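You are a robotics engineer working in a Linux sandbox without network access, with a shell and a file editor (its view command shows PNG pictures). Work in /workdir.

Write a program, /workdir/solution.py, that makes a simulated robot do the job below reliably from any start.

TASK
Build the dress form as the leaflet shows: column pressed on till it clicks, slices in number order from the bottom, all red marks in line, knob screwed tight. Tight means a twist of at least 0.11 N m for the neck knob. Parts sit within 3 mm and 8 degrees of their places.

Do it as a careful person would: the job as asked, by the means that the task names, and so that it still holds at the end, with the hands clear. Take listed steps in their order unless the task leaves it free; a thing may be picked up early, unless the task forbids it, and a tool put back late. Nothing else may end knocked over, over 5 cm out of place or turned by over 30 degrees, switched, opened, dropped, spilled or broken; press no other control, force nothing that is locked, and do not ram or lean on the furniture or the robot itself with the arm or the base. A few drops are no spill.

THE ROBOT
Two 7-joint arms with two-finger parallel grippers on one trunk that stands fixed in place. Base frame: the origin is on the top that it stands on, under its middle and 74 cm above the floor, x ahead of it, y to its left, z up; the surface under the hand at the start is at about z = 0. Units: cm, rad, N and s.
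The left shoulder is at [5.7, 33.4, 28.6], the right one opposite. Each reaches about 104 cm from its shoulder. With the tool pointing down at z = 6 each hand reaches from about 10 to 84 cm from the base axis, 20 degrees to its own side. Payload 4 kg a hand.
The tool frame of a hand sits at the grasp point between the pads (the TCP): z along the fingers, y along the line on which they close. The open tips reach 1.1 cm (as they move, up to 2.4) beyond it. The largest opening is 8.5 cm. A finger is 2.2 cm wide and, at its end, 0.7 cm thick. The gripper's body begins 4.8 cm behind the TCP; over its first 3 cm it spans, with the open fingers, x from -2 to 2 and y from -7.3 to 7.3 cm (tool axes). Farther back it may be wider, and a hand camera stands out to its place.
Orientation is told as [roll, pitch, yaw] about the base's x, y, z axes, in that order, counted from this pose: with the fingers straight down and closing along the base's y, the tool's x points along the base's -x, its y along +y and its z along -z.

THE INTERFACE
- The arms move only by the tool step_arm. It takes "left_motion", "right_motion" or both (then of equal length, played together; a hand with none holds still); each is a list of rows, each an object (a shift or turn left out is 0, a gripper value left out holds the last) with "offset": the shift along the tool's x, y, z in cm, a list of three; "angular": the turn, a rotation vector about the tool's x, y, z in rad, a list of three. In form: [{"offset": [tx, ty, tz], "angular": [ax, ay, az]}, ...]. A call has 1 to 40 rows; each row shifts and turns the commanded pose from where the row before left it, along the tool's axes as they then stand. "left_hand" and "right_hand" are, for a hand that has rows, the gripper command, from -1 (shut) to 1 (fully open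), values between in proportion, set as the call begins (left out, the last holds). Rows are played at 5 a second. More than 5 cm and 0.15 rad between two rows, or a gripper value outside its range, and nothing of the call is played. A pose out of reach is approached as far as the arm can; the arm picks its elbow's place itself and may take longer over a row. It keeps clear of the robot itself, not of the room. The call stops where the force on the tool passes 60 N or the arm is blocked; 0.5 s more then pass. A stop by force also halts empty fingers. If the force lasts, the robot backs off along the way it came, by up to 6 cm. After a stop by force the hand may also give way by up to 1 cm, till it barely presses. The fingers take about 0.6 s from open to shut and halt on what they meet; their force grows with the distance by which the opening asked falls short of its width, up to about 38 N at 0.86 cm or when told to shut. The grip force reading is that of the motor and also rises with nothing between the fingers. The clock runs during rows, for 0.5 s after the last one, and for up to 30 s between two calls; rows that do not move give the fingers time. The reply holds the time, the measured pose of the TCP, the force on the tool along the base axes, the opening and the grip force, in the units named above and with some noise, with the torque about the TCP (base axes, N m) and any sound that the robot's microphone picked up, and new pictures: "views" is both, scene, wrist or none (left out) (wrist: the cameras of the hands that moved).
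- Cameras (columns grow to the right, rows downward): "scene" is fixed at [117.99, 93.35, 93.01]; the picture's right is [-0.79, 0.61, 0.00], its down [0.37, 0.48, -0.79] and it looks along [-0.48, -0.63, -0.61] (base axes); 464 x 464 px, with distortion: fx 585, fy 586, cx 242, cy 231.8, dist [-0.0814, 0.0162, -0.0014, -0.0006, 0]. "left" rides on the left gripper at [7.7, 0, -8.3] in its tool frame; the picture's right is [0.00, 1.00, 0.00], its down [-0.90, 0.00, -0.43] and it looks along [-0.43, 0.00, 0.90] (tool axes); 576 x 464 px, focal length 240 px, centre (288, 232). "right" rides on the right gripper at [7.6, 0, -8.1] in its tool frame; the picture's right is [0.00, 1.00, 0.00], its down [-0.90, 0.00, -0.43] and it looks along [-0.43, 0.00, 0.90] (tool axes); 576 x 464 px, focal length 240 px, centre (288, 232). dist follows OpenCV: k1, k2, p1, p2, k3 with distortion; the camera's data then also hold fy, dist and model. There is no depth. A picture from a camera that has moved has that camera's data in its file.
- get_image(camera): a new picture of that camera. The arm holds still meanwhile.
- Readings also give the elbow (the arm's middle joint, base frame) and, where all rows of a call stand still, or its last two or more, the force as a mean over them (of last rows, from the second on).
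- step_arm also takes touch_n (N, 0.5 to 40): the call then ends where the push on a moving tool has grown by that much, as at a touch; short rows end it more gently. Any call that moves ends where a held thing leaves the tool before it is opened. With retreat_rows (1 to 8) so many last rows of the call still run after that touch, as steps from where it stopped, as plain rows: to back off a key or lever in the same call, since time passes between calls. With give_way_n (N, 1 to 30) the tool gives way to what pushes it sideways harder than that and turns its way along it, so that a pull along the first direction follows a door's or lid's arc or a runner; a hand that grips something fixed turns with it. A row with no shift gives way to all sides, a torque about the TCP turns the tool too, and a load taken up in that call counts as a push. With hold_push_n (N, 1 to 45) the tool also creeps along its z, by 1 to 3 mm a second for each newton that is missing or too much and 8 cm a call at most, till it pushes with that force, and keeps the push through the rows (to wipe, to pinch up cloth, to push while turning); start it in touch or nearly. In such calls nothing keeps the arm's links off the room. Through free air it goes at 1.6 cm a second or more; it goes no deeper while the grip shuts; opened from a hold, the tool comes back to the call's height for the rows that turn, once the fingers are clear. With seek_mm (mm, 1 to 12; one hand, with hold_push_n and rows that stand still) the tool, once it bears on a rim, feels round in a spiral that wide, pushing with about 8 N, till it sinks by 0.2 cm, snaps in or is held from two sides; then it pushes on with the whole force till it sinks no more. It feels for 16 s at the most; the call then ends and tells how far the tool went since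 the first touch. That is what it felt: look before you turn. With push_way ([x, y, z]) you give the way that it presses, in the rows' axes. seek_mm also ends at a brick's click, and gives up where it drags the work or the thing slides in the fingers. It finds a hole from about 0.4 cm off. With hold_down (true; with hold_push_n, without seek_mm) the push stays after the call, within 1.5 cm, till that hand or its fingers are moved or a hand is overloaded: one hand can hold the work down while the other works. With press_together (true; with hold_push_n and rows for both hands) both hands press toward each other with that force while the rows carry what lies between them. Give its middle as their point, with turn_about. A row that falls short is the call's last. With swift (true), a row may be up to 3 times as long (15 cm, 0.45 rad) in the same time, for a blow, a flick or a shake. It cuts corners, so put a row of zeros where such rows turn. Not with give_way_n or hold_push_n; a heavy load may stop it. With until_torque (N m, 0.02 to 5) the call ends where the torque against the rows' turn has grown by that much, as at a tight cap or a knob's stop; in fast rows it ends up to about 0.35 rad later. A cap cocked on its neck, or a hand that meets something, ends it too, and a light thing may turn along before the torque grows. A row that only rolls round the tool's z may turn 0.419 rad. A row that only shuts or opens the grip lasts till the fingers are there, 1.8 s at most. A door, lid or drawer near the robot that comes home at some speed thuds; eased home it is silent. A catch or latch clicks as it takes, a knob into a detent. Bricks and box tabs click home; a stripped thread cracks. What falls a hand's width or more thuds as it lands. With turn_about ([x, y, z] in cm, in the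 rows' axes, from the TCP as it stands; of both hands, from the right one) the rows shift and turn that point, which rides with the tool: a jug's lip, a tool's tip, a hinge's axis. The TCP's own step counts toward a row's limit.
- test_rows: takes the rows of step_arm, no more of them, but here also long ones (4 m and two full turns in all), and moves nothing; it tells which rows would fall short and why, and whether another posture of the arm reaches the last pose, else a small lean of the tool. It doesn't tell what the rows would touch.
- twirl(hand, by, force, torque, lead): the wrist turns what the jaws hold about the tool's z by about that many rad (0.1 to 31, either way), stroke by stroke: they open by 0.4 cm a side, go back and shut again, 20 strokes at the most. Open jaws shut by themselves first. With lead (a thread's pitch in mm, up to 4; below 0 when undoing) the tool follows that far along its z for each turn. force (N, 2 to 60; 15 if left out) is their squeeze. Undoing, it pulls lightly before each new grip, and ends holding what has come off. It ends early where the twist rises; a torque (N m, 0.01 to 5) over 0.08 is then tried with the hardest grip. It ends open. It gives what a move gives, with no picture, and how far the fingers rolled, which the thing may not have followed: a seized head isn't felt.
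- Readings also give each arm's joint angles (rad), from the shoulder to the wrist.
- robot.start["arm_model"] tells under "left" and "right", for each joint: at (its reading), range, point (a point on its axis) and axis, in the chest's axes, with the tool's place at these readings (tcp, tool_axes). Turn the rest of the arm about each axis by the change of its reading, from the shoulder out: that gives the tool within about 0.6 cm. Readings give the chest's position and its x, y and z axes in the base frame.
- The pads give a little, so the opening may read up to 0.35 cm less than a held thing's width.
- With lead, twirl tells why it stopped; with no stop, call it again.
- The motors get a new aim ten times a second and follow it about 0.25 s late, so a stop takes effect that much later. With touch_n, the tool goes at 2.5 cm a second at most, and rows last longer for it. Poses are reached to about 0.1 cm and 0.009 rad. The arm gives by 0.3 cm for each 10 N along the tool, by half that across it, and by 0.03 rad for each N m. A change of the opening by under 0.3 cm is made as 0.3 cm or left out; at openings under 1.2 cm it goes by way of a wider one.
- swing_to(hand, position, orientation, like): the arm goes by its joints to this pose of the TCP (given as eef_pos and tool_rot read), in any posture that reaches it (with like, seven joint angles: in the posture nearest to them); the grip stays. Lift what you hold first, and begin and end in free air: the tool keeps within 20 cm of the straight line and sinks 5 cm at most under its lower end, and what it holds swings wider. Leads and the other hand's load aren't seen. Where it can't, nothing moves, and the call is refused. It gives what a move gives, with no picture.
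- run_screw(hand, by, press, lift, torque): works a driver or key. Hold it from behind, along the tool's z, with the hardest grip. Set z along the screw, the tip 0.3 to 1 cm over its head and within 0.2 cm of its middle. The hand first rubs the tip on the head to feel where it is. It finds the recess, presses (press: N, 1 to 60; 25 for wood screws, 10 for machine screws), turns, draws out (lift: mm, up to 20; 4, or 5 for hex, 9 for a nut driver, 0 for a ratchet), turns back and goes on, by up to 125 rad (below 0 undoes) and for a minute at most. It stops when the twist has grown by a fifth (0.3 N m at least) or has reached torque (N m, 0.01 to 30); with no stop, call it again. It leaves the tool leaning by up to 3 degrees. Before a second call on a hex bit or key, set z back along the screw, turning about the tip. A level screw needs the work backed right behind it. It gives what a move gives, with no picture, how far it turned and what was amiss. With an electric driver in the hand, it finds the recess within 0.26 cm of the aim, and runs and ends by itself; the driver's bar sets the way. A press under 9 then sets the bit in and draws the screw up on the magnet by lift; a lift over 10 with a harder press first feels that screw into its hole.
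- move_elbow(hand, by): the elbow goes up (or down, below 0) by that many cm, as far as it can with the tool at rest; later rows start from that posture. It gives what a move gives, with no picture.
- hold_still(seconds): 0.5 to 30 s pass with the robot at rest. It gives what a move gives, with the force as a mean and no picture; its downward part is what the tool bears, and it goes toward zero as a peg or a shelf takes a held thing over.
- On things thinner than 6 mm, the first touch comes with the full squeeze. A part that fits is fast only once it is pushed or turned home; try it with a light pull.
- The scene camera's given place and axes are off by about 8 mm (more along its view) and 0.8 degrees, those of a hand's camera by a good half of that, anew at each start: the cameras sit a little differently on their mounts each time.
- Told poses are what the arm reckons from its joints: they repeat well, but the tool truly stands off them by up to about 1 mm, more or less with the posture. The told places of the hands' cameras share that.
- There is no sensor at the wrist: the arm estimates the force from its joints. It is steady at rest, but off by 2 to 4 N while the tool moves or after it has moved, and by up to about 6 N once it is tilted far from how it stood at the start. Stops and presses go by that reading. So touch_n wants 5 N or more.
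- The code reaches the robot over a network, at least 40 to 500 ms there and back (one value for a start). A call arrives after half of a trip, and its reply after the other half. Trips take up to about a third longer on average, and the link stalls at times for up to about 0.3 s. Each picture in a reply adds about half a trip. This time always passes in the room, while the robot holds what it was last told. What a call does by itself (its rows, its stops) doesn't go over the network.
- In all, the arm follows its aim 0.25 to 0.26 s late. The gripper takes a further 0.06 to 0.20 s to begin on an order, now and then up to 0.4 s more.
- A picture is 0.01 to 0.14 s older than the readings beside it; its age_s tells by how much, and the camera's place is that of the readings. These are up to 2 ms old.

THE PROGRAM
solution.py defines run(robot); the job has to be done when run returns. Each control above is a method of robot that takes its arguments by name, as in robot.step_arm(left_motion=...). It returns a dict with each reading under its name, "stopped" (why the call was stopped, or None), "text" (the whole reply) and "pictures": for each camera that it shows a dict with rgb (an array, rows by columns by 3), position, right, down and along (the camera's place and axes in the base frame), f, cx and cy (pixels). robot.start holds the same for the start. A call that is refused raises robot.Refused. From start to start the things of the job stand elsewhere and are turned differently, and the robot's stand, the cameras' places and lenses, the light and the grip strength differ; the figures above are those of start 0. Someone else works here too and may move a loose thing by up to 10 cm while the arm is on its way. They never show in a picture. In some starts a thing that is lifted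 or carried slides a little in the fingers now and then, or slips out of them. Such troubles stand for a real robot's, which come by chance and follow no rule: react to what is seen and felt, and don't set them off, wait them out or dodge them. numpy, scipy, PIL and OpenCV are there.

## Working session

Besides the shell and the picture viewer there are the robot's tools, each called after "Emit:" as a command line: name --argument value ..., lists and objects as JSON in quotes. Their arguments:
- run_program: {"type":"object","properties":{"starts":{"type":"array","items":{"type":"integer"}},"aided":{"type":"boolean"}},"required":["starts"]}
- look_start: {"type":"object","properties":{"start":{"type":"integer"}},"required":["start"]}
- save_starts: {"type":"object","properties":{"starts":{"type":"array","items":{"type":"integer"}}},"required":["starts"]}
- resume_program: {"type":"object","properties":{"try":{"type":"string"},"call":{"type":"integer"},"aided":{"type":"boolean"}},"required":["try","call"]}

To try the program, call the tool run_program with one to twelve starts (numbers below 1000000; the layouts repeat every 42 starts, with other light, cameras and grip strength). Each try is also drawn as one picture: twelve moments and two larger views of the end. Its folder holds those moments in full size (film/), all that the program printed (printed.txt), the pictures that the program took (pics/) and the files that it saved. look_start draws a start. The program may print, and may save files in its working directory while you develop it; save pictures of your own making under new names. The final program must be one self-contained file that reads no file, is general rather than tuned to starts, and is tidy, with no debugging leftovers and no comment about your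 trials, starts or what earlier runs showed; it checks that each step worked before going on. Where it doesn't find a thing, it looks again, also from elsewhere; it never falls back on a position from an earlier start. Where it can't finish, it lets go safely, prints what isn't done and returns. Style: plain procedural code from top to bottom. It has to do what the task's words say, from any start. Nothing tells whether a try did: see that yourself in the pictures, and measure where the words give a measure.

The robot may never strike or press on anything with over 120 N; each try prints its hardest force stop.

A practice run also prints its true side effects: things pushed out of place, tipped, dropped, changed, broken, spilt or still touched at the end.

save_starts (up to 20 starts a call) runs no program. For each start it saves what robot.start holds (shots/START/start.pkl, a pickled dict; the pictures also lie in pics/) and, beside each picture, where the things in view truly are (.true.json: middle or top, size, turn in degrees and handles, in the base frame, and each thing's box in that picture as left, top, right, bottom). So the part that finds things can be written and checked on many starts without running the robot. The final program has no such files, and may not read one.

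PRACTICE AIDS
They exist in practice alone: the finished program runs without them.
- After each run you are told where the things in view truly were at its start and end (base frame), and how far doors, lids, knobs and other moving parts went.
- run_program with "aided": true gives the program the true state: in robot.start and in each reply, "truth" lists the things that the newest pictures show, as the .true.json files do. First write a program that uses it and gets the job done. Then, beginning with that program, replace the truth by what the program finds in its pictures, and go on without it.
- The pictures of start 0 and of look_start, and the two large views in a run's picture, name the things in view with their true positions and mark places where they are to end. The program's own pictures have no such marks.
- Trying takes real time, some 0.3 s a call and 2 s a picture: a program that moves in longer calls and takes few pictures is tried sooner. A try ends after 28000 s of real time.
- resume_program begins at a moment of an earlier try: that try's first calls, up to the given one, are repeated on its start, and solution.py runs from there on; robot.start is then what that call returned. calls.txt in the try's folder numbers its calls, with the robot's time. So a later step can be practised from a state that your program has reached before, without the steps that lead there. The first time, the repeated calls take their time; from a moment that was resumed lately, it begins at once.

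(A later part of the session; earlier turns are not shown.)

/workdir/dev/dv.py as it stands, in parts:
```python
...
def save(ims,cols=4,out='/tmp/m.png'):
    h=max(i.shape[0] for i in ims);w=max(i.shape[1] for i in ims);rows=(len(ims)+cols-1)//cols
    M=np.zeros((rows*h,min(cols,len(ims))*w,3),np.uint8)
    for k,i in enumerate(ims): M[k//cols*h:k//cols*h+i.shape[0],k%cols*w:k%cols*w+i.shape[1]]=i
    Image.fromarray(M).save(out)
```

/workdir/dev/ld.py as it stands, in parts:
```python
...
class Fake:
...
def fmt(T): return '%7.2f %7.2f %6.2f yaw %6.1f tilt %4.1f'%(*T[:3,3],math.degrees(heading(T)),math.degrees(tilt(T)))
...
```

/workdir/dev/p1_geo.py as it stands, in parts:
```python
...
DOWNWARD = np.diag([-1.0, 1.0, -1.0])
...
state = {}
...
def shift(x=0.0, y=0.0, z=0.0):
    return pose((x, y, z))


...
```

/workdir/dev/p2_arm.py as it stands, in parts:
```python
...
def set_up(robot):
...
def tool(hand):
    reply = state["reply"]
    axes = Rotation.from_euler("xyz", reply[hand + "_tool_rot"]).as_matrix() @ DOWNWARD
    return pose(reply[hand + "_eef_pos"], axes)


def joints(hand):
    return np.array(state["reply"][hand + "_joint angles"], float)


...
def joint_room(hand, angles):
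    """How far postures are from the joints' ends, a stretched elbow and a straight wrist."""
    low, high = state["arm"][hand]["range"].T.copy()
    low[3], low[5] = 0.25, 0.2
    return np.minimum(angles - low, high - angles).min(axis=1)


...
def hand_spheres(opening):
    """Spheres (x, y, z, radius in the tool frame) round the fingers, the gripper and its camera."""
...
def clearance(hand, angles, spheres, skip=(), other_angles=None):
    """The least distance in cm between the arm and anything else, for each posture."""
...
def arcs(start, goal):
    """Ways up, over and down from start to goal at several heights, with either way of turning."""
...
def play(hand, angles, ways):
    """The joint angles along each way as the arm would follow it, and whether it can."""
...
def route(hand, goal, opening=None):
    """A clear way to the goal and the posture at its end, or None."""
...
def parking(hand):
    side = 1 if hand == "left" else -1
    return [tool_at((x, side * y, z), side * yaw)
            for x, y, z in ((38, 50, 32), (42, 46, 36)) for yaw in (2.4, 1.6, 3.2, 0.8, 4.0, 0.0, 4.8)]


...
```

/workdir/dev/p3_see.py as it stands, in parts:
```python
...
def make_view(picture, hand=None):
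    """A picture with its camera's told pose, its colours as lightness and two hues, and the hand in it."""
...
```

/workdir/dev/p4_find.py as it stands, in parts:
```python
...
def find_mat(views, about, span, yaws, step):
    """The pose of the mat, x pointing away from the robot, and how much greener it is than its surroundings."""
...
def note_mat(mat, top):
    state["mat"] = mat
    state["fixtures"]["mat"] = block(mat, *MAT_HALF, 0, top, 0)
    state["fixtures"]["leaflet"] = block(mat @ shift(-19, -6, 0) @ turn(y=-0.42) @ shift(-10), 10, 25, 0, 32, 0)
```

Emit:
run_program --starts '[0,1,2,4,5,9,12,13,15,16,18,19]' --aided true

```text
start 0: the program ran to its end; ended at 68 s after 19 calls; force stops 0; side effects: none; picture: runs/008_start0/film.png
truly, at the start (base frame, cm): form foot middle [51.5, 7.0, 2.7], turned 90.0 degrees; form slice middle [48.9, 19.2, 2.2], turned 84.0 degrees; form slice middle [39.0, -5.2, 2.2], turned 97.0 degrees; form slice middle [57.0, -14.7, 2.2], turned 175.0 degrees; form slice middle [39.2, 36.6, 2.2], turned -45.0 degrees; form slice middle [59.2, -27.1, 2.2], turned 141.0 degrees; form slice middle [53.9, 48.7, 1.9], turned 1.0 degrees; form slice middle [56.2, 28.5, 2.2], turned 80.0 degrees; form slice middle [42.9, -31.9, 2.2], turned -156.0 degrees; form slice middle [57.3, 18.0, 2.2], turned -91.0 degrees; form slice middle [39.6, -16.6, 2.2], turned 94.0 degrees; form slice middle [49.1, -5.2, 2.2], turned 84.0 degrees; form slice middle [64.8, 36.6, 1.9], turned -97.0 degrees; form slice middle [38.9, 22.7, 2.2], turned 67.0 degrees; form slice middle [48.9, -16.6, 3.4], turned 90.0 degrees; form neck middle [55.7, -36.2, 1.1], turned -22.0 degrees
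truly, at the end (base frame, cm): form foot middle [51.5, 7.0, 2.7], turned 90.0 degrees; form slice middle [48.9, 19.2, 2.2], turned 84.0 degrees; form slice middle [39.0, -5.2, 2.2], turned 97.0 degrees; form slice middle [57.0, -14.7, 2.2], turned 175.0 degrees; form slice middle [39.2, 36.6, 2.2], turned -45.0 degrees; form slice middle [59.2, -27.1, 2.2], turned 141.0 degrees; form slice middle [53.9, 48.7, 1.9], turned 1.0 degrees; form slice middle [56.2, 28.5, 2.2], turned 80.0 degrees; form slice middle [42.9, -31.9, 2.2], turned -156.0 degrees; form slice middle [57.3, 18.0, 2.2], turned -91.0 degrees; form slice middle [39.6, -16.6, 2.2], turned 94.0 degrees; form slice middle [49.1, -5.2, 2.2], turned 84.0 degrees; form slice middle [64.8, 36.6, 1.9], turned -97.0 degrees; form slice middle [38.9, 22.7, 2.2], turned 67.0 degrees; form slice middle [48.9, -16.6, 3.4], turned 90.0 degrees; form neck middle [55.7, -36.2, 1.1], turned -22.0 degrees
[False, True]
left [ 0.136  0.222  0.031  1.45  -0.007  1.466  3.037]
[-0.49  0.13 -0.    1.67  0.    1.34  1.23] [-0.45  0.13  0.05  1.67 -0.    1.34  1.24] 14.0 [0.041 0.003]
right [ 0.873  0.949  0.696  0.576 -0.658  1.742 -2.616]
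[-0.49  0.13 -0.    1.67 -0.    1.34  1.23] [-0.43  0.13  0.08  1.67 -0.01  1.34  1.25] 13.5 [0.068 0.004]
[True, False, False, False, False, False, True, True, True, True, True] 68.0
1398

start 1: the program ran to its end; ended at 93 s after 33 calls; force stops 0; side effects: none; picture: runs/008_start1/film.png
truly, at the start (base frame, cm): form foot middle [49.6, 10.1, 2.7], turned 158.0 degrees; form slice middle [32.7, 12.6, 2.2], turned -123.0 degrees; form slice middle [46.9, -13.0, 2.2], turned -125.0 degrees; form slice middle [70.0, -7.2, 2.2], turned 35.0 degrees; form slice middle [13.9, 15.3, 2.2], turned 70.0 degrees; form slice middle [78.6, -10.2, 2.2], turned 22.0 degrees; form slice middle [17.1, 38.4, 1.7], turned 136.0 degrees; form slice middle [26.9, 43.9, 1.9], turned 50.0 degrees; form slice middle [67.3, -26.0, 2.2], turned -94.0 degrees; form slice middle [45.7, 24.9, 1.9], turned 163.0 degrees; form slice middle [41.5, -6.2, 2.2], turned 44.0 degrees; form slice middle [52.6, -4.3, 2.2], turned 129.0 degrees; form slice middle [36.6, 32.6, 2.2], turned 116.0 degrees; form slice middle [28.2, 5.9, 2.2], turned 132.0 degrees; form slice middle [59.6, -13.3, 3.4], turned 90.0 degrees; form neck middle [80.5, -18.5, 1.1], turned -137.0 degrees
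truly, at the end (base frame, cm): form foot middle [49.6, 10.1, 2.7], turned 158.0 degrees; form slice middle [32.7, 12.6, 2.2], turned -123.0 degrees; form slice middle [46.9, -13.0, 2.2], turned -125.0 degrees; form slice middle [70.0, -7.2, 2.2], turned 35.0 degrees; form slice middle [13.9, 15.3, 2.2], turned 70.0 degrees; form slice middle [78.6, -10.2, 2.2], turned 22.0 degrees; form slice middle [17.1, 38.4, 1.7], turned 136.0 degrees; form slice middle [26.9, 43.9, 1.9], turned 50.0 degrees; form slice middle [67.3, -26.0, 2.2], turned -94.0 degrees; form slice middle [45.7, 24.9, 1.9], turned 163.0 degrees; form slice middle [41.5, -6.2, 2.2], turned 44.0 degrees; form slice middle [52.6, -4.3, 2.2], turned 129.0 degrees; form slice middle [36.6, 32.6, 2.2], turned 116.0 degrees; form slice middle [28.2, 5.9, 2.2], turned 132.0 degrees; form slice middle [59.6, -13.3, 3.4], turned 90.0 degrees; form neck middle [80.5, -18.5, 1.1], turned -137.0 degrees
[True, True]
left [ 1.101  0.817  0.96   1.028 -0.545  1.674 -2.414]
[-0.49  0.14 -0.    1.67 -0.    1.34  1.23] [-0.45  0.13  0.05  1.67 -0.01  1.34  1.24] 13.7 [0.059 0.005]
right [ 1.22   0.719  0.592  1.052 -0.237  1.492 -1.763]
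[-0.49  0.13 -0.    1.67  0.    1.34  1.23] [-0.46  0.14  0.04  1.67 -0.    1.34  1.23] 11.8 [0.057 0.006]
[True, True, True, True, True, True, True, True, True, True, True] 92.5
1398

start 2: the program ran to its end; ended at 79 s after 33 calls; force stops 0; side effects: none; picture: runs/008_start2/film.png
truly, at the start (base frame, cm): form foot middle [45.6, 6.0, 2.7], turned 135.0 degrees; form slice middle [35.1, 12.8, 2.2], turned 129.0 degrees; form slice middle [45.4, -11.5, 2.2], turned 142.0 degrees; form slice middle [74.7, -4.0, 1.9], turned 147.0 degrees; form slice middle [20.2, 14.0, 2.2], turned 135.0 degrees; form slice middle [59.4, 2.6, 2.2], turned 139.0 degrees; form slice middle [19.9, 26.9, 2.2], turned 0.0 degrees; form slice middle [31.8, 22.7, 2.2], turned 28.0 degrees; form slice middle [79.9, -17.2, 2.2], turned -148.0 degrees; form slice middle [48.2, 20.8, 2.2], turned 33.0 degrees; form slice middle [58.1, -16.3, 2.2], turned -39.0 degrees; form slice middle [52.6, -4.3, 2.2], turned 129.0 degrees; form slice middle [31.8, 35.7, 2.2], turned 28.0 degrees; form slice middle [28.2, 5.9, 2.2], turned 132.0 degrees; form slice middle [65.5, -21.0, 3.4], turned 63.0 degrees; form neck middle [64.9, -29.1, 2.2], turned 161.0 degrees
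truly, at the end (base frame, cm): form foot middle [45.6, 6.0, 2.7], turned 135.0 degrees; form slice middle [35.1, 12.8, 2.2], turned 129.0 degrees; form slice middle [45.4, -11.5, 2.2], turned 142.0 degrees; form slice middle [74.7, -4.0, 1.9], turned 147.0 degrees; form slice middle [20.2, 14.0, 2.2], turned 135.0 degrees; form slice middle [59.4, 2.6, 2.2], turned 139.0 degrees; form slice middle [19.9, 26.9, 2.2], turned 0.0 degrees; form slice middle [31.8, 22.7, 2.2], turned 28.0 degrees; form slice middle [79.9, -17.2, 2.2], turned -148.0 degrees; form slice middle [48.2, 20.8, 2.2], turned 33.0 degrees; form slice middle [58.1, -16.3, 2.2], turned -39.0 degrees; form slice middle [52.6, -4.3, 2.2], turned 129.0 degrees; form slice middle [31.8, 35.7, 2.2], turned 28.0 degrees; form slice middle [28.2, 5.9, 2.2], turned 132.0 degrees; form slice middle [65.5, -21.0, 3.4], turned 63.0 degrees; form neck middle [64.9, -29.1, 2.2], turned 161.0 degrees
[True, True]
left [ 1.096  0.73   0.826  1.133 -0.429  1.587 -2.459]
[-0.49  0.14 -0.    1.67 -0.    1.34  1.23] [-0.46  0.13  0.04  1.67 -0.    1.34  1.24] 13.5 [0.03  0.002]
right [ 1.368  0.778  0.888  1.072 -0.442  1.536 -1.669]
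[-0.49  0.14 -0.    1.67  0.    1.34  1.23] [-0.48  0.14  0.02  1.67 -0.01  1.34  1.24] 11.2 [0.014 0.005]
[True, True, True, True, True, True, True, True, True, True, True] 79.3
1398

start 4: the program ran to its end; ended at 81 s after 32 calls; force stops 0; side effects: none; picture: runs/008_start4/film.png
truly, at the start (base frame, cm): form foot middle [49.1, 2.5, 2.7], turned 135.0 degrees; form slice middle [32.3, 18.0, 2.2], turned -118.0 degrees; form slice middle [48.9, -15.0, 2.2], turned 142.0 degrees; form slice middle [70.4, -11.4, 2.2], turned -101.0 degrees; form slice middle [18.0, 12.0, 2.2], turned 173.0 degrees; form slice middle [66.4, 2.7, 2.2], turned -120.0 degrees; form slice middle [27.2, 25.8, 2.2], turned -58.0 degrees; form slice middle [31.9, 32.8, 2.2], turned -117.0 degrees; form slice middle [84.0, -13.9, 2.0], turned -142.0 degrees; form slice middle [45.9, 16.5, 2.2], turned 135.0 degrees; form slice middle [67.7, -27.6, 2.2], turned 112.0 degrees; form slice middle [56.1, -7.8, 2.2], turned 129.0 degrees; form slice middle [42.2, 26.1, 2.2], turned 134.0 degrees; form slice middle [28.5, 4.2, 2.2], turned 101.0 degrees; form slice middle [58.7, -19.2, 3.4], turned 15.0 degrees; form neck middle [73.4, 0.2, 1.1], turned -50.0 degrees
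truly, at the end (base frame, cm): form foot middle [49.1, 2.5, 2.7], turned 135.0 degrees; form slice middle [32.3, 18.0, 2.2], turned -118.0 degrees; form slice middle [48.9, -15.0, 2.2], turned 142.0 degrees; form slice middle [70.4, -11.4, 2.2], turned -101.0 degrees; form slice middle [18.0, 12.0, 2.2], turned 173.0 degrees; form slice middle [66.4, 2.7, 2.2], turned -120.0 degrees; form slice middle [27.2, 25.8, 2.2], turned -58.0 degrees; form slice middle [31.9, 32.8, 2.2], turned -117.0 degrees; form slice middle [84.0, -13.9, 2.0], turned -142.0 degrees; form slice middle [45.9, 16.5, 2.2], turned 135.0 degrees; form slice middle [67.7, -27.6, 2.2], turned 112.0 degrees; form slice middle [56.1, -7.8, 2.2], turned 129.0 degrees; form slice middle [42.2, 26.1, 2.2], turned 134.0 degrees; form slice middle [28.5, 4.2, 2.2], turned 101.0 degrees; form slice middle [58.7, -19.2, 3.4], turned 15.0 degrees; form neck middle [73.4, 0.2, 1.1], turned -50.0 degrees
[True, True]
left [ 1.045  0.834  0.771  0.888 -0.415  1.646 -2.037]
[-0.49  0.14 -0.    1.67 -0.    1.33  1.23] [-0.42  0.13  0.08  1.67 -0.01  1.34  1.24] 11.5 [0.037 0.006]
right [ 1.164  0.791  0.745  0.986 -0.36   1.532 -1.613]
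[-0.49  0.14 -0.    1.67 -0.    1.34  1.23] [-0.46  0.13  0.04  1.67 -0.    1.34  1.24] 11.8 [0.081 0.003]
[True, True, True, True, True, True, True, True, True, True, True] 81.2
1398

start 5: the program ran to its end; ended at 84 s after 33 calls; force stops 0; side effects: none; picture: runs/008_start5/film.png
truly, at the start (base frame, cm): form foot middle [56.5, 2.0, 2.7], turned 90.0 degrees; form slice middle [53.9, 14.2, 2.2], turned 84.0 degrees; form slice middle [44.1, -6.7, 2.2], turned 22.0 degrees; form slice middle [66.7, -23.8, 2.2], turned 109.0 degrees; form slice middle [38.1, 29.3, 1.9], turned -104.0 degrees; form slice middle [66.3, -12.2, 2.2], turned -10.0 degrees; form slice middle [46.0, 34.0, 2.2], turned 88.0 degrees; form slice middle [51.3, 25.7, 2.2], turned 154.0 degrees; form slice middle [56.3, -34.5, 2.2], turned -166.0 degrees; form slice middle [62.1, 14.1, 2.2], turned 64.0 degrees; form slice middle [44.6, -21.6, 2.2], turned 94.0 degrees; form slice middle [54.1, -10.2, 2.2], turned 84.0 degrees; form slice middle [66.8, 35.6, 2.2], turned 150.0 degrees; form slice middle [44.1, 14.2, 2.2], turned 87.0 degrees; form slice middle [52.4, -20.1, 3.4], turned 102.0 degrees; form neck middle [49.2, -33.8, 2.2], turned -136.0 degrees
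truly, at the end (base frame, cm): form foot middle [56.5, 2.0, 2.7], turned 90.0 degrees; form slice middle [53.9, 14.2, 2.2], turned 84.0 degrees; form slice middle [44.1, -6.7, 2.2], turned 22.0 degrees; form slice middle [66.7, -23.8, 2.2], turned 109.0 degrees; form slice middle [38.1, 29.3, 1.9], turned -104.0 degrees; form slice middle [66.3, -12.2, 2.2], turned -10.0 degrees; form slice middle [46.0, 34.0, 2.2], turned 88.0 degrees; form slice middle [51.3, 25.7, 2.2], turned 154.0 degrees; form slice middle [56.3, -34.5, 2.2], turned -166.0 degrees; form slice middle [62.1, 14.1, 2.2], turned 64.0 degrees; form slice middle [44.6, -21.6, 2.2], turned 94.0 degrees; form slice middle [54.1, -10.2, 2.2], turned 84.0 degrees; form slice middle [66.8, 35.6, 2.2], turned 150.0 degrees; form slice middle [44.1, 14.2, 2.2], turned 87.0 degrees; form slice middle [52.4, -20.1, 3.4], turned 102.0 degrees; form neck middle [49.2, -33.8, 2.2], turned -136.0 degrees
[True, True]
left [ 0.026  0.878 -0.904  0.927  0.503  1.553  1.386]
[-0.49  0.13 -0.    1.67  0.    1.34  1.23] [-0.51  0.13 -0.02  1.68  0.    1.33  1.23] 4.9 [0.037 0.006]
right [ 0.668  0.995  0.503  0.407 -0.529  1.805 -2.585]
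[-0.49  0.14 -0.    1.67  0.    1.34  1.23] [-0.49  0.13  0.    1.67 -0.    1.33  1.23] 13.5 [0.055 0.006]
[True, True, True, True, True, True, True, True, True, True, True] 84.3
1398

start 9: the program ran to its end; ended at 84 s after 35 calls; force stops 0; side effects: none; picture: runs/008_start9/film.png
truly, at the start (base frame, cm): form foot middle [45.6, 6.0, 2.7], turned 135.0 degrees; form slice middle [35.1, 12.8, 2.2], turned 129.0 degrees; form slice middle [45.4, -11.5, 2.2], turned 142.0 degrees; form slice middle [65.8, -4.3, 2.2], turned -43.0 degrees; form slice middle [13.3, 11.8, 1.9], turned 47.0 degrees; form slice middle [61.0, 4.8, 2.2], turned -125.0 degrees; form slice middle [10.7, 26.0, 2.2], turned 37.0 degrees; form slice middle [27.4, 41.6, 2.2], turned 174.0 degrees; form slice middle [67.8, -27.8, 2.2], turned -123.0 degrees; form slice middle [23.7, 20.4, 2.2], turned 166.0 degrees; form slice middle [53.9, -19.1, 2.2], turned 139.0 degrees; form slice middle [52.6, -4.3, 2.2], turned 129.0 degrees; form slice middle [32.9, 30.2, 2.2], turned -20.0 degrees; form slice middle [28.2, 5.9, 2.2], turned 132.0 degrees; form slice middle [60.3, -23.5, 3.4], turned 41.0 degrees; form neck middle [72.8, 0.1, 1.1], turned -39.0 degrees
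truly, at the end (base frame, cm): form foot middle [45.6, 6.0, 2.7], turned 135.0 degrees; form slice middle [35.1, 12.8, 2.2], turned 129.0 degrees; form slice middle [45.4, -11.5, 2.2], turned 142.0 degrees; form slice middle [65.8, -4.3, 2.2], turned -43.0 degrees; form slice middle [13.3, 11.8, 1.9], turned 47.0 degrees; form slice middle [61.0, 4.8, 2.2], turned -125.0 degrees; form slice middle [10.7, 26.0, 2.2], turned 37.0 degrees; form slice middle [27.4, 41.6, 2.2], turned 174.0 degrees; form slice middle [67.8, -27.8, 2.2], turned -123.0 degrees; form slice middle [23.7, 20.4, 2.2], turned 166.0 degrees; form slice middle [53.9, -19.1, 2.2], turned 139.0 degrees; form slice middle [52.6, -4.3, 2.2], turned 129.0 degrees; form slice middle [32.9, 30.2, 2.2], turned -20.0 degrees; form slice middle [28.2, 5.9, 2.2], turned 132.0 degrees; form slice middle [60.3, -23.5, 3.4], turned 41.0 degrees; form neck middle [72.8, 0.1, 1.1], turned -39.0 degrees
[True, True]
left [ 1.059  0.775  0.873  1.068 -0.475  1.62  -2.414]
[-0.49  0.13 -0.    1.67  0.    1.34  1.23] [-0.42  0.13  0.08  1.67 -0.01  1.34  1.25] 12.7 [0.064 0.004]
right [ 1.271  0.798  0.763  0.981 -0.38   1.548 -1.707]
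[-0.49  0.14 -0.    1.67 -0.    1.34  1.23] [-0.46  0.13  0.04  1.67 -0.01  1.34  1.24] 10.5 [0.049 0.003]
[True, True, True, True, True, True, True, True, True, True, True] 84.1
1398

start 12: the program ran to its end; ended at 88 s after 32 calls; force stops 0; side effects: none; picture: runs/008_start12/film.png
truly, at the start (base frame, cm): form foot middle [49.1, 2.5, 2.7], turned 135.0 degrees; form slice middle [38.6, 9.2, 2.2], turned 129.0 degrees; form slice middle [48.9, -15.0, 2.2], turned 142.0 degrees; form slice middle [76.9, -7.8, 2.2], turned -59.0 degrees; form slice middle [18.9, 9.9, 2.2], turned -50.0 degrees; form slice middle [64.7, 2.0, 2.2], turned -67.0 degrees; form slice middle [25.4, 31.8, 2.2], turned 6.0 degrees; form slice middle [31.4, 16.3, 2.2], turned 73.0 degrees; form slice middle [72.1, -23.8, 2.2], turned 132.0 degrees; form slice middle [45.9, 16.5, 2.2], turned 135.0 degrees; form slice middle [62.6, -27.7, 2.2], turned -81.0 degrees; form slice middle [56.1, -7.8, 2.2], turned 129.0 degrees; form slice middle [35.5, 28.3, 2.2], turned -10.0 degrees; form slice middle [29.8, -0.1, 2.2], turned -42.0 degrees; form slice middle [67.2, -17.3, 3.4], turned -128.0 degrees; form neck middle [78.2, -19.7, 2.2], turned 56.0 degrees
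truly, at the end (base frame, cm): form foot middle [49.1, 2.5, 2.7], turned 135.0 degrees; form slice middle [38.6, 9.2, 2.2], turned 129.0 degrees; form slice middle [48.9, -15.0, 2.2], turned 142.0 degrees; form slice middle [76.9, -7.8, 2.2], turned -59.0 degrees; form slice middle [64.7, 2.0, 2.2], turned -67.0 degrees; form slice middle [25.4, 31.8, 2.2], turned 6.0 degrees; form slice middle [31.4, 16.3, 2.2], turned 73.0 degrees; form slice middle [72.1, -23.8, 2.2], turned 132.0 degrees; form slice middle [45.9, 16.5, 2.2], turned 135.0 degrees; form slice middle [62.6, -27.7, 2.2], turned -81.0 degrees; form slice middle [56.1, -7.8, 2.2], turned 129.0 degrees; form slice middle [29.8, -0.1, 2.2], turned -42.0 degrees; form slice middle [67.2, -17.3, 3.4], turned -128.0 degrees; form neck middle [78.2, -19.7, 2.2], turned 56.0 degrees; neck plate middle [39.5, -7.2, 2.3], turned 135.0 degrees; form column middle [57.1, 14.6, 2.3], turned 75.0 degrees
[True, True]
left [ 1.082  0.757  0.738  1.038 -0.354  1.564 -2.033]
[-0.49  0.14 -0.    1.67 -0.    1.34  1.23] [-0.44  0.13  0.07  1.67 -0.01  1.34  1.25] 12.3 [0.028 0.004]
right [ 1.262  0.822  0.908  1.002 -0.48   1.559 -1.583]
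[-0.49  0.14 -0.    1.67 -0.    1.34  1.23] [-0.46  0.13  0.04  1.67 -0.01  1.34  1.24] 11.0 [0.    0.002]
[True, True, True, True, True, True, True, True, True, True, True] 88.3
1398

start 13: the program ran to its end; ended at 100 s after 34 calls; force stops 0; side effects: none; picture: runs/008_start13/film.png
truly, at the start (base frame, cm): form foot middle [51.5, 7.0, 2.7], turned 90.0 degrees; form slice middle [48.9, 19.2, 2.2], turned 84.0 degrees; form slice middle [39.0, -5.2, 2.2], turned 97.0 degrees; form slice middle [61.8, -33.7, 2.2], turned -168.0 degrees; form slice middle [34.7, 35.0, 2.2], turned -127.0 degrees; form slice middle [58.9, -5.2, 2.2], turned 94.0 degrees; form slice middle [44.7, 41.2, 2.2], turned -128.0 degrees; form slice middle [44.9, 28.8, 2.2], turned -147.0 degrees; form slice middle [47.2, -33.7, 2.2], turned 31.0 degrees; form slice middle [61.7, 24.3, 2.2], turned 35.0 degrees; form slice middle [40.1, -16.5, 2.2], turned -51.0 degrees; form slice middle [48.1, -6.1, 2.2], turned -175.0 degrees; form slice middle [62.6, 34.4, 2.2], turned -147.0 degrees; form slice middle [39.1, 19.2, 2.2], turned 87.0 degrees; form slice middle [50.0, -24.6, 3.4], turned -128.0 degrees; form neck middle [63.4, -25.6, 2.2], turned 32.0 degrees
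truly, at the end (base frame, cm): form foot middle [51.5, 7.0, 2.7], turned 90.0 degrees; form slice middle [48.9, 19.2, 2.2], turned 84.0 degrees; form slice middle [39.0, -5.2, 2.2], turned 97.0 degrees; form slice middle [61.8, -33.7, 2.2], turned -168.0 degrees; form slice middle [34.7, 35.0, 2.2], turned -127.0 degrees; form slice middle [58.9, -5.2, 2.2], turned 94.0 degrees; form slice middle [44.7, 41.2, 2.2], turned -128.0 degrees; form slice middle [44.9, 28.8, 2.2], turned -147.0 degrees; form slice middle [47.2, -33.7, 2.2], turned 31.0 degrees; form slice middle [61.7, 24.3, 2.2], turned 35.0 degrees; form slice middle [40.1, -16.5, 2.2], turned -51.0 degrees; form slice middle [48.1, -6.1, 2.2], turned -175.0 degrees; form slice middle [62.6, 34.4, 2.2], turned -147.0 degrees; form slice middle [39.1, 19.2, 2.2], turned 87.0 degrees; form slice middle [50.0, -24.6, 3.4], turned -128.0 degrees; form neck middle [63.4, -25.6, 2.2], turned 32.0 degrees
[False, True]
left [-0.124  0.784 -0.937  1.141  0.468  1.463  1.403]
[-0.49  0.14 -0.    1.67 -0.    1.34  1.23] [-0.52  0.14 -0.03  1.67  0.    1.34  1.23] 5.9 [0.022 0.004]
right [ 0.745  1.026  0.569  0.34  -0.602  1.84  -2.679]
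[-0.49  0.14 -0.    1.67  0.    1.34  1.23] [-0.42  0.13  0.09  1.67 -0.01  1.34  1.25] 14.8 [0.022 0.   ]
[True, True, True, True, True, True, True, True, True, True, True] 100.0
1398

start 15: the program ran to its end; ended at 86 s after 32 calls; force stops 0; side effects: none; picture: runs/008_start15/film.png
truly, at the start (base frame, cm): form foot middle [56.6, 1.4, 2.7], turned 90.0 degrees; form slice middle [53.4, 13.0, 2.2], turned -178.0 degrees; form slice middle [44.0, -14.3, 2.2], turned -60.0 degrees; form slice middle [63.6, -31.6, 2.2], turned 24.0 degrees; form slice middle [37.4, 31.6, 1.8], turned -7.0 degrees; form slice middle [62.0, -14.6, 2.2], turned 95.0 degrees; form slice middle [64.4, 39.0, 2.2], turned 26.0 degrees; form slice middle [47.9, 30.8, 2.2], turned -96.0 degrees; form slice middle [46.9, -38.2, 2.2], turned -57.0 degrees; form slice middle [66.9, 13.3, 2.2], turned 74.0 degrees; form slice middle [46.8, -25.2, 2.2], turned 86.0 degrees; form slice middle [54.2, -10.8, 2.2], turned 84.0 degrees; form slice middle [63.0, 25.9, 2.2], turned 36.0 degrees; form slice middle [44.3, 13.6, 2.2], turned 87.0 degrees; form slice middle [55.7, -22.8, 3.4], turned -33.0 degrees; form neck middle [61.1, -41.7, 1.1], turned -175.0 degrees
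truly, at the end (base frame, cm): form foot middle [56.6, 1.4, 2.7], turned 90.0 degrees; form slice middle [53.4, 13.0, 2.2], turned -178.0 degrees; form slice middle [44.0, -14.3, 2.2], turned -60.0 degrees; form slice middle [63.6, -31.6, 2.2], turned 24.0 degrees; form slice middle [37.4, 31.6, 1.8], turned -7.0 degrees; form slice middle [62.0, -14.6, 2.2], turned 95.0 degrees; form slice middle [64.4, 39.0, 2.2], turned 26.0 degrees; form slice middle [47.9, 30.8, 2.2], turned -96.0 degrees; form slice middle [46.9, -38.2, 2.2], turned -57.0 degrees; form slice middle [66.9, 13.3, 2.2], turned 74.0 degrees; form slice middle [46.8, -25.2, 2.2], turned 86.0 degrees; form slice middle [54.2, -10.8, 2.2], turned 84.0 degrees; form slice middle [63.0, 25.9, 2.2], turned 36.0 degrees; form slice middle [44.3, 13.6, 2.2], turned 87.0 degrees; form slice middle [55.7, -22.8, 3.4], turned -33.0 degrees; form neck middle [61.1, -41.7, 1.1], turned -175.0 degrees
[True, True]
left [ 0.056  0.892 -0.906  0.897  0.522  1.562  1.374]
[-0.49  0.14 -0.    1.67 -0.    1.33  1.23] [-0.53  0.14 -0.04  1.67  0.    1.34  1.23] 5.1 [0.037 0.006]
right [ 0.73   0.983  0.77   0.503 -0.731  1.806 -2.487]
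[-0.49  0.14 -0.    1.67 -0.    1.33  1.23] [-0.42  0.13  0.08  1.67 -0.01  1.34  1.25] 13.3 [0.03  0.005]
[True, True, True, True, True, True, True, True, True, True, True] 85.5
1398

start 16: the program ran to its end; ended at 84 s after 34 calls; force stops 0; side effects: none; picture: runs/008_start16/film.png
truly, at the start (base frame, cm): form foot middle [51.5, 7.0, 2.7], turned 90.0 degrees; form slice middle [48.8, 21.1, 2.2], turned 96.0 degrees; form slice middle [39.0, -5.2, 2.2], turned 97.0 degrees; form slice middle [63.5, -13.4, 2.2], turned -15.0 degrees; form slice middle [39.2, 30.6, 2.2], turned 90.0 degrees; form slice middle [49.2, -16.6, 2.2], turned 5.0 degrees; form slice middle [44.2, 47.4, 2.2], turned -91.0 degrees; form slice middle [49.9, 32.8, 2.2], turned 132.0 degrees; form slice middle [48.7, -31.1, 2.2], turned -58.0 degrees; form slice middle [59.2, 19.2, 2.2], turned 90.0 degrees; form slice middle [39.6, -16.6, 2.2], turned 94.0 degrees; form slice middle [47.2, -5.2, 2.2], turned 85.0 degrees; form slice middle [64.7, 4.1, 1.9], turned -83.0 degrees; form slice middle [39.1, 19.2, 2.2], turned 87.0 degrees; form slice middle [63.8, -30.0, 3.4], turned 177.0 degrees; form neck middle [64.1, -36.9, 1.1], turned -163.0 degrees
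truly, at the end (base frame, cm): form foot middle [51.5, 7.0, 2.7], turned 90.0 degrees; form slice middle [48.8, 21.1, 2.2], turned 96.0 degrees; form slice middle [39.0, -5.2, 2.2], turned 97.0 degrees; form slice middle [63.5, -13.4, 2.2], turned -15.0 degrees; form slice middle [39.2, 30.6, 2.2], turned 90.0 degrees; form slice middle [49.2, -16.6, 2.2], turned 5.0 degrees; form slice middle [44.2, 47.4, 2.2], turned -91.0 degrees; form slice middle [49.9, 32.8, 2.2], turned 132.0 degrees; form slice middle [48.7, -31.1, 2.2], turned -58.0 degrees; form slice middle [59.2, 19.2, 2.2], turned 90.0 degrees; form slice middle [39.6, -16.6, 2.2], turned 94.0 degrees; form slice middle [47.2, -5.2, 2.2], turned 85.0 degrees; form slice middle [64.7, 4.1, 1.9], turned -83.0 degrees; form slice middle [39.1, 19.2, 2.2], turned 87.0 degrees; form slice middle [63.8, -30.0, 3.4], turned 177.0 degrees; form neck middle [64.1, -36.9, 1.1], turned -163.0 degrees
[True, True]
left [-0.176  0.789 -1.051  1.218  0.529  1.445  1.325]
[-0.49  0.14 -0.    1.67 -0.    1.34  1.23] [-0.5   0.13 -0.    1.67  0.    1.34  1.23] 5.8 [0.037 0.005]
right [ 0.822  0.941  0.611  0.567 -0.592  1.733 -2.611]
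[-0.49  0.14 -0.    1.67  0.    1.34  1.23] [-0.44  0.14  0.06  1.67 -0.01  1.34  1.25] 14.1 [0.045 0.004]
[True, True, True, True, True, True, True, True, True, True, True] 84.2
1398

start 18: the program ran to its end; ended at 73 s after 31 calls; force stops 0; side effects: none; picture: runs/008_start18/film.png
truly, at the start (base frame, cm): form foot middle [49.1, 2.5, 2.7], turned 135.0 degrees; form slice middle [38.6, 9.2, 2.2], turned 129.0 degrees; form slice middle [48.9, -15.0, 2.2], turned 142.0 degrees; form slice middle [70.0, -5.9, 2.2], turned 65.0 degrees; form slice middle [23.8, 10.5, 2.2], turned 135.0 degrees; form slice middle [66.4, 3.6, 2.0], turned -136.0 degrees; form slice middle [14.6, 21.0, 2.2], turned 143.0 degrees; form slice middle [25.8, 38.4, 1.8], turned -143.0 degrees; form slice middle [84.8, -20.6, 2.0], turned -23.0 degrees; form slice middle [53.3, 17.3, 1.9], turned 112.0 degrees; form slice middle [63.8, -28.5, 2.2], turned 171.0 degrees; form slice middle [56.1, -7.8, 2.2], turned 129.0 degrees; form slice middle [34.2, 25.2, 2.2], turned 121.0 degrees; form slice middle [31.7, 2.3, 2.2], turned 132.0 degrees; form slice middle [75.3, -23.5, 3.4], turned 137.0 degrees; form neck middle [77.3, -13.4, 2.2], turned -4.0 degrees
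truly, at the end (base frame, cm): form foot middle [49.1, 2.5, 2.7], turned 135.0 degrees; form slice middle [38.6, 9.2, 2.2], turned 129.0 degrees; form slice middle [48.9, -15.0, 2.2], turned 142.0 degrees; form slice middle [70.0, -5.9, 2.2], turned 65.0 degrees; form slice middle [23.8, 10.5, 2.2], turned 135.0 degrees; form slice middle [66.4, 3.6, 2.0], turned -136.0 degrees; form slice middle [14.6, 21.0, 2.2], turned 143.0 degrees; form slice middle [25.8, 38.4, 1.8], turned -143.0 degrees; form slice middle [84.8, -20.6, 2.0], turned -23.0 degrees; form slice middle [53.3, 17.3, 1.9], turned 112.0 degrees; form slice middle [63.8, -28.5, 2.2], turned 171.0 degrees; form slice middle [56.1, -7.8, 2.2], turned 129.0 degrees; form slice middle [34.2, 25.2, 2.2], turned 121.0 degrees; form slice middle [31.7, 2.3, 2.2], turned 132.0 degrees; form slice middle [75.3, -23.5, 3.4], turned 137.0 degrees; form neck middle [77.3, -13.4, 2.2], turned -4.0 degrees
[True, True]
left [ 0.984  0.857  0.719  0.819 -0.442  1.717 -2.571]
[-0.49  0.14 -0.    1.67 -0.    1.34  1.23] [-0.48  0.13  0.02  1.67 -0.01  1.34  1.24] 13.2 [0.067 0.006]
right [ 0.513  0.805 -0.192  0.817  0.051  1.641  2.492]
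[-0.49  0.14 -0.    1.67 -0.    1.34  1.23] [-0.45  0.13  0.05  1.67 -0.01  1.34  1.24] 6.6 [0.083 0.   ]
[True, True, True, True, True, True, True, True, True, True, False] 73.4
1398

start 19: the program ran to its end; ended at 103 s after 62 calls; force stops 0; side effects: none; picture: runs/008_start19/film.png
truly, at the start (base frame, cm): form foot middle [51.5, 7.0, 2.7], turned 90.0 degrees; form slice middle [48.9, 19.2, 2.2], turned 84.0 degrees; form slice middle [39.0, -5.2, 2.2], turned 97.0 degrees; form slice middle [62.6, -19.9, 2.2], turned -94.0 degrees; form slice middle [37.6, 34.2, 2.2], turned 132.0 degrees; form slice middle [58.9, -5.2, 2.2], turned 94.0 degrees; form slice middle [44.3, 48.4, 2.1], turned 100.0 degrees; form slice middle [63.7, 24.0, 2.2], turned 27.0 degrees; form slice middle [55.2, -28.8, 2.2], turned 0.0 degrees; form slice middle [64.3, 14.5, 2.1], turned 19.0 degrees; form slice middle [39.8, -25.9, 2.2], turned -88.0 degrees; form slice middle [49.1, -5.2, 2.2], turned 84.0 degrees; form slice middle [55.7, 29.8, 2.2], turned 98.0 degrees; form slice middle [39.1, 19.2, 2.2], turned 87.0 degrees; form slice middle [45.0, -14.3, 3.4], turned -12.0 degrees; form neck middle [61.5, -33.0, 2.2], turned -172.0 degrees
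truly, at the end (base frame, cm): form foot middle [51.5, 7.0, 2.7], turned 90.0 degrees; form slice middle [48.9, 19.2, 2.2], turned 84.0 degrees; form slice middle [39.0, -5.2, 2.2], turned 97.0 degrees; form slice middle [62.6, -19.9, 2.2], turned -94.0 degrees; form slice middle [37.6, 34.2, 2.2], turned 132.0 degrees; form slice middle [58.9, -5.2, 2.2], turned 94.0 degrees; form slice middle [44.3, 48.4, 2.1], turned 100.0 degrees; form slice middle [63.7, 24.0, 2.2], turned 27.0 degrees; form slice middle [55.2, -28.8, 2.2], turned 0.0 degrees; form slice middle [64.3, 14.5, 2.1], turned 19.0 degrees; form slice middle [39.8, -25.9, 2.2], turned -88.0 degrees; form slice middle [49.1, -5.2, 2.2], turned 84.0 degrees; form slice middle [55.7, 29.8, 2.2], turned 98.0 degrees; form slice middle [39.1, 19.2, 2.2], turned 87.0 degrees; form slice middle [45.0, -14.3, 3.4], turned -12.0 degrees; form neck middle [61.5, -33.0, 2.2], turned -172.0 degrees
[True, True]
left [-1.14   0.464 -1.45   1.138  0.49   1.901  3.018]
[-0.49  0.14 -0.    1.67 -0.    1.34  1.23] [-0.55  0.14 -0.06  1.66  0.01  1.34  1.23] 7.9 [0.054 0.005]
right [ 0.791  1.049  0.731  0.312 -0.754  1.864 -2.695]
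[-0.49  0.14 -0.    1.67 -0.    1.34  1.23] [-0.46  0.13  0.05  1.68 -0.01  1.33  1.24] 13.4 [0.068 0.007]
[True, False, False, False, False, False, True, True, True, True, True] 103.0
1398
```

```bash
cd /workdir; head -c 2500 runs/008_start19/calls.txt; echo; head -c 1200 runs/008_start0/calls.txt; cat > dev/t12.py <<'EOF'
exec(open('ld.py').read())
for s in (0,13,19):
    start,LOG=pickle.load(open(f'../runs/008_start{s}/log.pkl','rb')); set_up(Fake(start))
    v=make_view(start['pictures']['scene'])
    mat,sc=find_mat([v],shift(50,0,0),35,np.arange(-1.57,1.57,0.05),1.0); note_mat(mat,7)
    print(s,fmt(tool('left')),fmt(tool('right')),joints('left'),joint_room('left',joints('left')[None]),state['arm']['left']['range'].T)
    for g in parking('left')[:7]:
        ways=arcs(tool('left'),g); tr,good=play('left',joints('left'),ways)
        print(good.sum(),route('left',g) is not None, clearance('left',tr[0],hand_spheres(8.5))[::4],tr[0,-1])
EOF
cd dev; python3 t12.py
```

```text
1 2.6 s step_arm
2 4.3 s move_elbow
3 13.0 s step_arm
4 14.4 s step_arm
5 15.3 s move_elbow
6 15.4 s get_image
7 16.5 s move_elbow
8 17.5 s move_elbow
9 18.5 s move_elbow
10 19.5 s move_elbow
11 20.6 s move_elbow
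12 21.6 s move_elbow
13 22.6 s move_elbow
14 23.6 s move_elbow
15 24.8 s move_elbow
16 25.8 s move_elbow
17 26.8 s move_elbow
18 27.8 s move_elbow
19 28.8 s move_elbow
20 29.8 s move_elbow
21 30.8 s move_elbow
22 31.8 s move_elbow
23 32.9 s move_elbow
24 33.8 s move_elbow
25 34.9 s move_elbow
26 35.9 s move_elbow
27 36.8 s move_elbow
28 37.8 s move_elbow
29 38.9 s move_elbow
30 39.9 s move_elbow
31 41.0 s move_elbow
32 42.0 s move_elbow
33 43.1 s move_elbow
34 44.1 s move_elbow
35 45.1 s move_elbow
36 46.1 s move_elbow
37 47.1 s move_elbow
38 48.1 s move_elbow
39 49.2 s move_elbow
40 50.2 s move_elbow
41 51.2 s move_elbow
42 52.3 s move_elbow
43 53.3 s move_elbow
44 54.3 s move_elbow
45 55.3 s move_elbow
46 56.4 s move_elbow
47 57.7 s step_arm
48 64.3 s swing_to
49 65.4 s move_elbow
50 70.9 s step_arm
51 70.9 s get_image
52 73.4 s step_arm
53 73.5 s get_image
54 75.7 s step_arm
55 75.8 s get_image
56 80.1 s step_arm
57 80.2 s get_image
58 82.4 s move_elbow
59 89.6 s step_arm
60 89.7 s get_image
61 91.0 s step_arm
62 103.0 s swing_to

1 5.4 s move_elbow
2 14.2 s step_arm
3 15.7 s step_arm
4 15.8 s get_image
5 23.6 s step_arm
6 29.7 s swing_to
7 35.3 s step_arm
8 35.5 s get_image
9 37.9 s step_arm
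10 38.1 s get_image
11 40.3 s step_arm
12 40.5 s get_image
13 44.9 s step_arm
14 45.1 s get_image
15 47.4 s move_elbow
16 54.5 s step_arm
17 54.7 s get_image
18 56.1 s step_arm
19 68.0 s swing_to
0   46.46   28.29  25.42 yaw  180.0 tilt 179.9   44.27  -12.26  27.68 yaw  180.0 tilt 180.0 [-0.688  0.607 -1.295  1.67   0.602  1.33   2.429] [0.625] [[-3.054 -2.199 -3.054  0.035 -3.054 -2.042 -3.054]
 [ 3.054  2.199  3.054  2.531  3.054  2.042  3.054]]
22 False [1.243 1.243 1.226 1.2   1.173 1.151 1.133 1.12  1.118] [-1.147  0.208 -0.799  1.65   0.153  1.348  1.067]
28 False [1.243 1.243 1.224 1.193 1.157 1.121 1.089 1.063 1.058] [-1.31   0.268 -1.042  1.646  0.235  1.363  1.777]
23 False [1.243 1.243 1.217 1.182 1.154 1.136 1.128 1.127 1.128] [-1.118  1.21  -2.299  1.65   1.049  2.205  5.379]
28 False [1.243 1.243 1.222 1.187 1.145 1.099 1.054 1.013 1.004] [-1.446  0.396 -1.337  1.644  0.39   1.414  2.405]
24 False [1.243 1.243 1.217 1.18  1.146 1.119 1.1   1.088 1.086] [-1.235  1.081 -2.134  1.647  0.976  2.02   4.729]
19 False [1.243 1.243 1.221 1.183 1.139 1.091 1.045 1.003 0.994] [-1.47   0.588 -1.603  1.643  0.588  1.529  2.974]
24 False [1.243 1.243 1.218 1.18  1.14  1.104 1.075 1.051 1.047] [-1.339  0.93  -1.966  1.645  0.874  1.838  4.089]
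13   36.92   27.43  34.84 yaw  180.0 tilt 180.0   44.14  -12.91  31.76 yaw  179.9 tilt 180.0 [ 1.876 -0.316  1.358  1.745  0.311  1.47   2.581] [0.473] [[-3.054 -2.199 -3.054  0.035 -3.054 -2.042 -3.054]
 [ 3.054  2.199  3.054  2.531  3.054  2.042  3.054]]
27 False [1.378 1.378 1.426 1.487 1.529 1.504 1.467 1.442 1.437] [ 1.708 -0.216  2.055  1.697  0.196  1.347  1.054]
28 False [1.378 1.378 1.417 1.464 1.498 1.51  1.497 1.477 1.472] [ 1.616 -0.274  1.886  1.698  0.266  1.364  1.767]
28 False [1.378 1.378 1.373 1.364 1.354 1.343 1.331 1.317 1.313] [ 2.097 -1.317  0.655  1.687  1.05   2.394  5.225]
28 False [1.378 1.378 1.409 1.444 1.471 1.489 1.498 1.499 1.498] [ 1.549 -0.427  1.633  1.699  0.43   1.428  2.366]
28 False [1.378 1.378 1.38  1.379 1.377 1.373 1.369 1.363 1.361] [ 1.929 -1.176  0.863  1.691  0.996  2.153  4.622]
14 False [1.378 1.378 1.401 1.426 1.446 1.461 1.473 1.481 1.483] [ 1.588 -0.639  1.405  1.699  0.629  1.566  2.915]
25 False [1.378 1.378 1.387 1.395 1.4   1.404 1.406 1.408 1.408] [ 1.788 -1.01   1.052  1.695  0.903  1.93   4.006]
19   38.16   25.64  31.74 yaw  180.0 tilt 180.0   45.13   -8.92  26.18 yaw  180.0 tilt 180.0 [-0.881  0.538 -1.684  1.737  0.536  1.485  2.271] [0.557] [[-3.054 -2.199 -3.054  0.035 -3.054 -2.042 -3.054]
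 [ 3.054  2.199  3.054  2.531  3.054  2.042  3.054]]
29 True [2.506 2.506 2.469 2.419 2.375 2.349 2.345 2.353 2.356] [-1.339  0.284 -1.092  1.647  0.257  1.368  0.953]
28 True [2.506 2.506 2.472 2.424 2.38  2.344 2.321 2.313 2.312] [-1.45   0.406 -1.354  1.644  0.401  1.418  1.591]
29 True [2.506 2.506 2.49  2.48  2.478 2.482 2.491 2.506 2.511] [-0.86   1.393 -2.625  1.659  1.095  2.562  5.062]
28 True [2.506 2.506 2.475 2.432 2.392 2.357 2.329 2.309 2.305] [-1.468  0.598 -1.614  1.644  0.598  1.535  2.162]
29 True [2.506 2.506 2.486 2.469 2.459 2.455 2.454 2.458 2.459] [-1.045  1.274 -2.395  1.653  1.078  2.313  4.491]
22 True [2.506 2.506 2.477 2.441 2.407 2.378 2.354 2.334 2.33 ] [-1.405  0.802 -1.833  1.645  0.776  1.706  2.738]
23 True [2.506 2.506 2.483 2.459 2.441 2.427 2.417 2.411 2.409] [-1.195  1.131 -2.194  1.649  1.005  2.086  3.873]
```

```bash
cd /workdir/dev; cat >> ld.py <<'EOF'
def load_view(L):
    h=L['hand']
    if not h: return make_view(L['picture'])
    state['reply']=dict(state['reply']); state['reply'].update({h+'_eef_pos':L['tool'][:3,3],h+'_tool_rot':Rotation.from_matrix(L['tool'][:3,:3]@DOWNWARD).as_euler('xyz'),h+'_grip_width':L['opening']})
    return make_view(L['picture'],h)
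def load_survey(s,run='*'):
    start,LOG=pickle.load(open(sorted(glob.glob(f'../runs/{run}_start{s}/log.pkl'))[0 if run=='*' else -1],'rb')); set_up(Fake(start))
    return start,[load_view(L) for L in LOG]
EOF
cat > t13.py <<'EOF'
exec(open('ld.py').read())
start,V=load_survey(1,'008')
save([V[i]['picture']['rgb'] for i in (1,2,3,6,7,8)],3)
EOF
python3 t13.py
```

```text
(no output)
```

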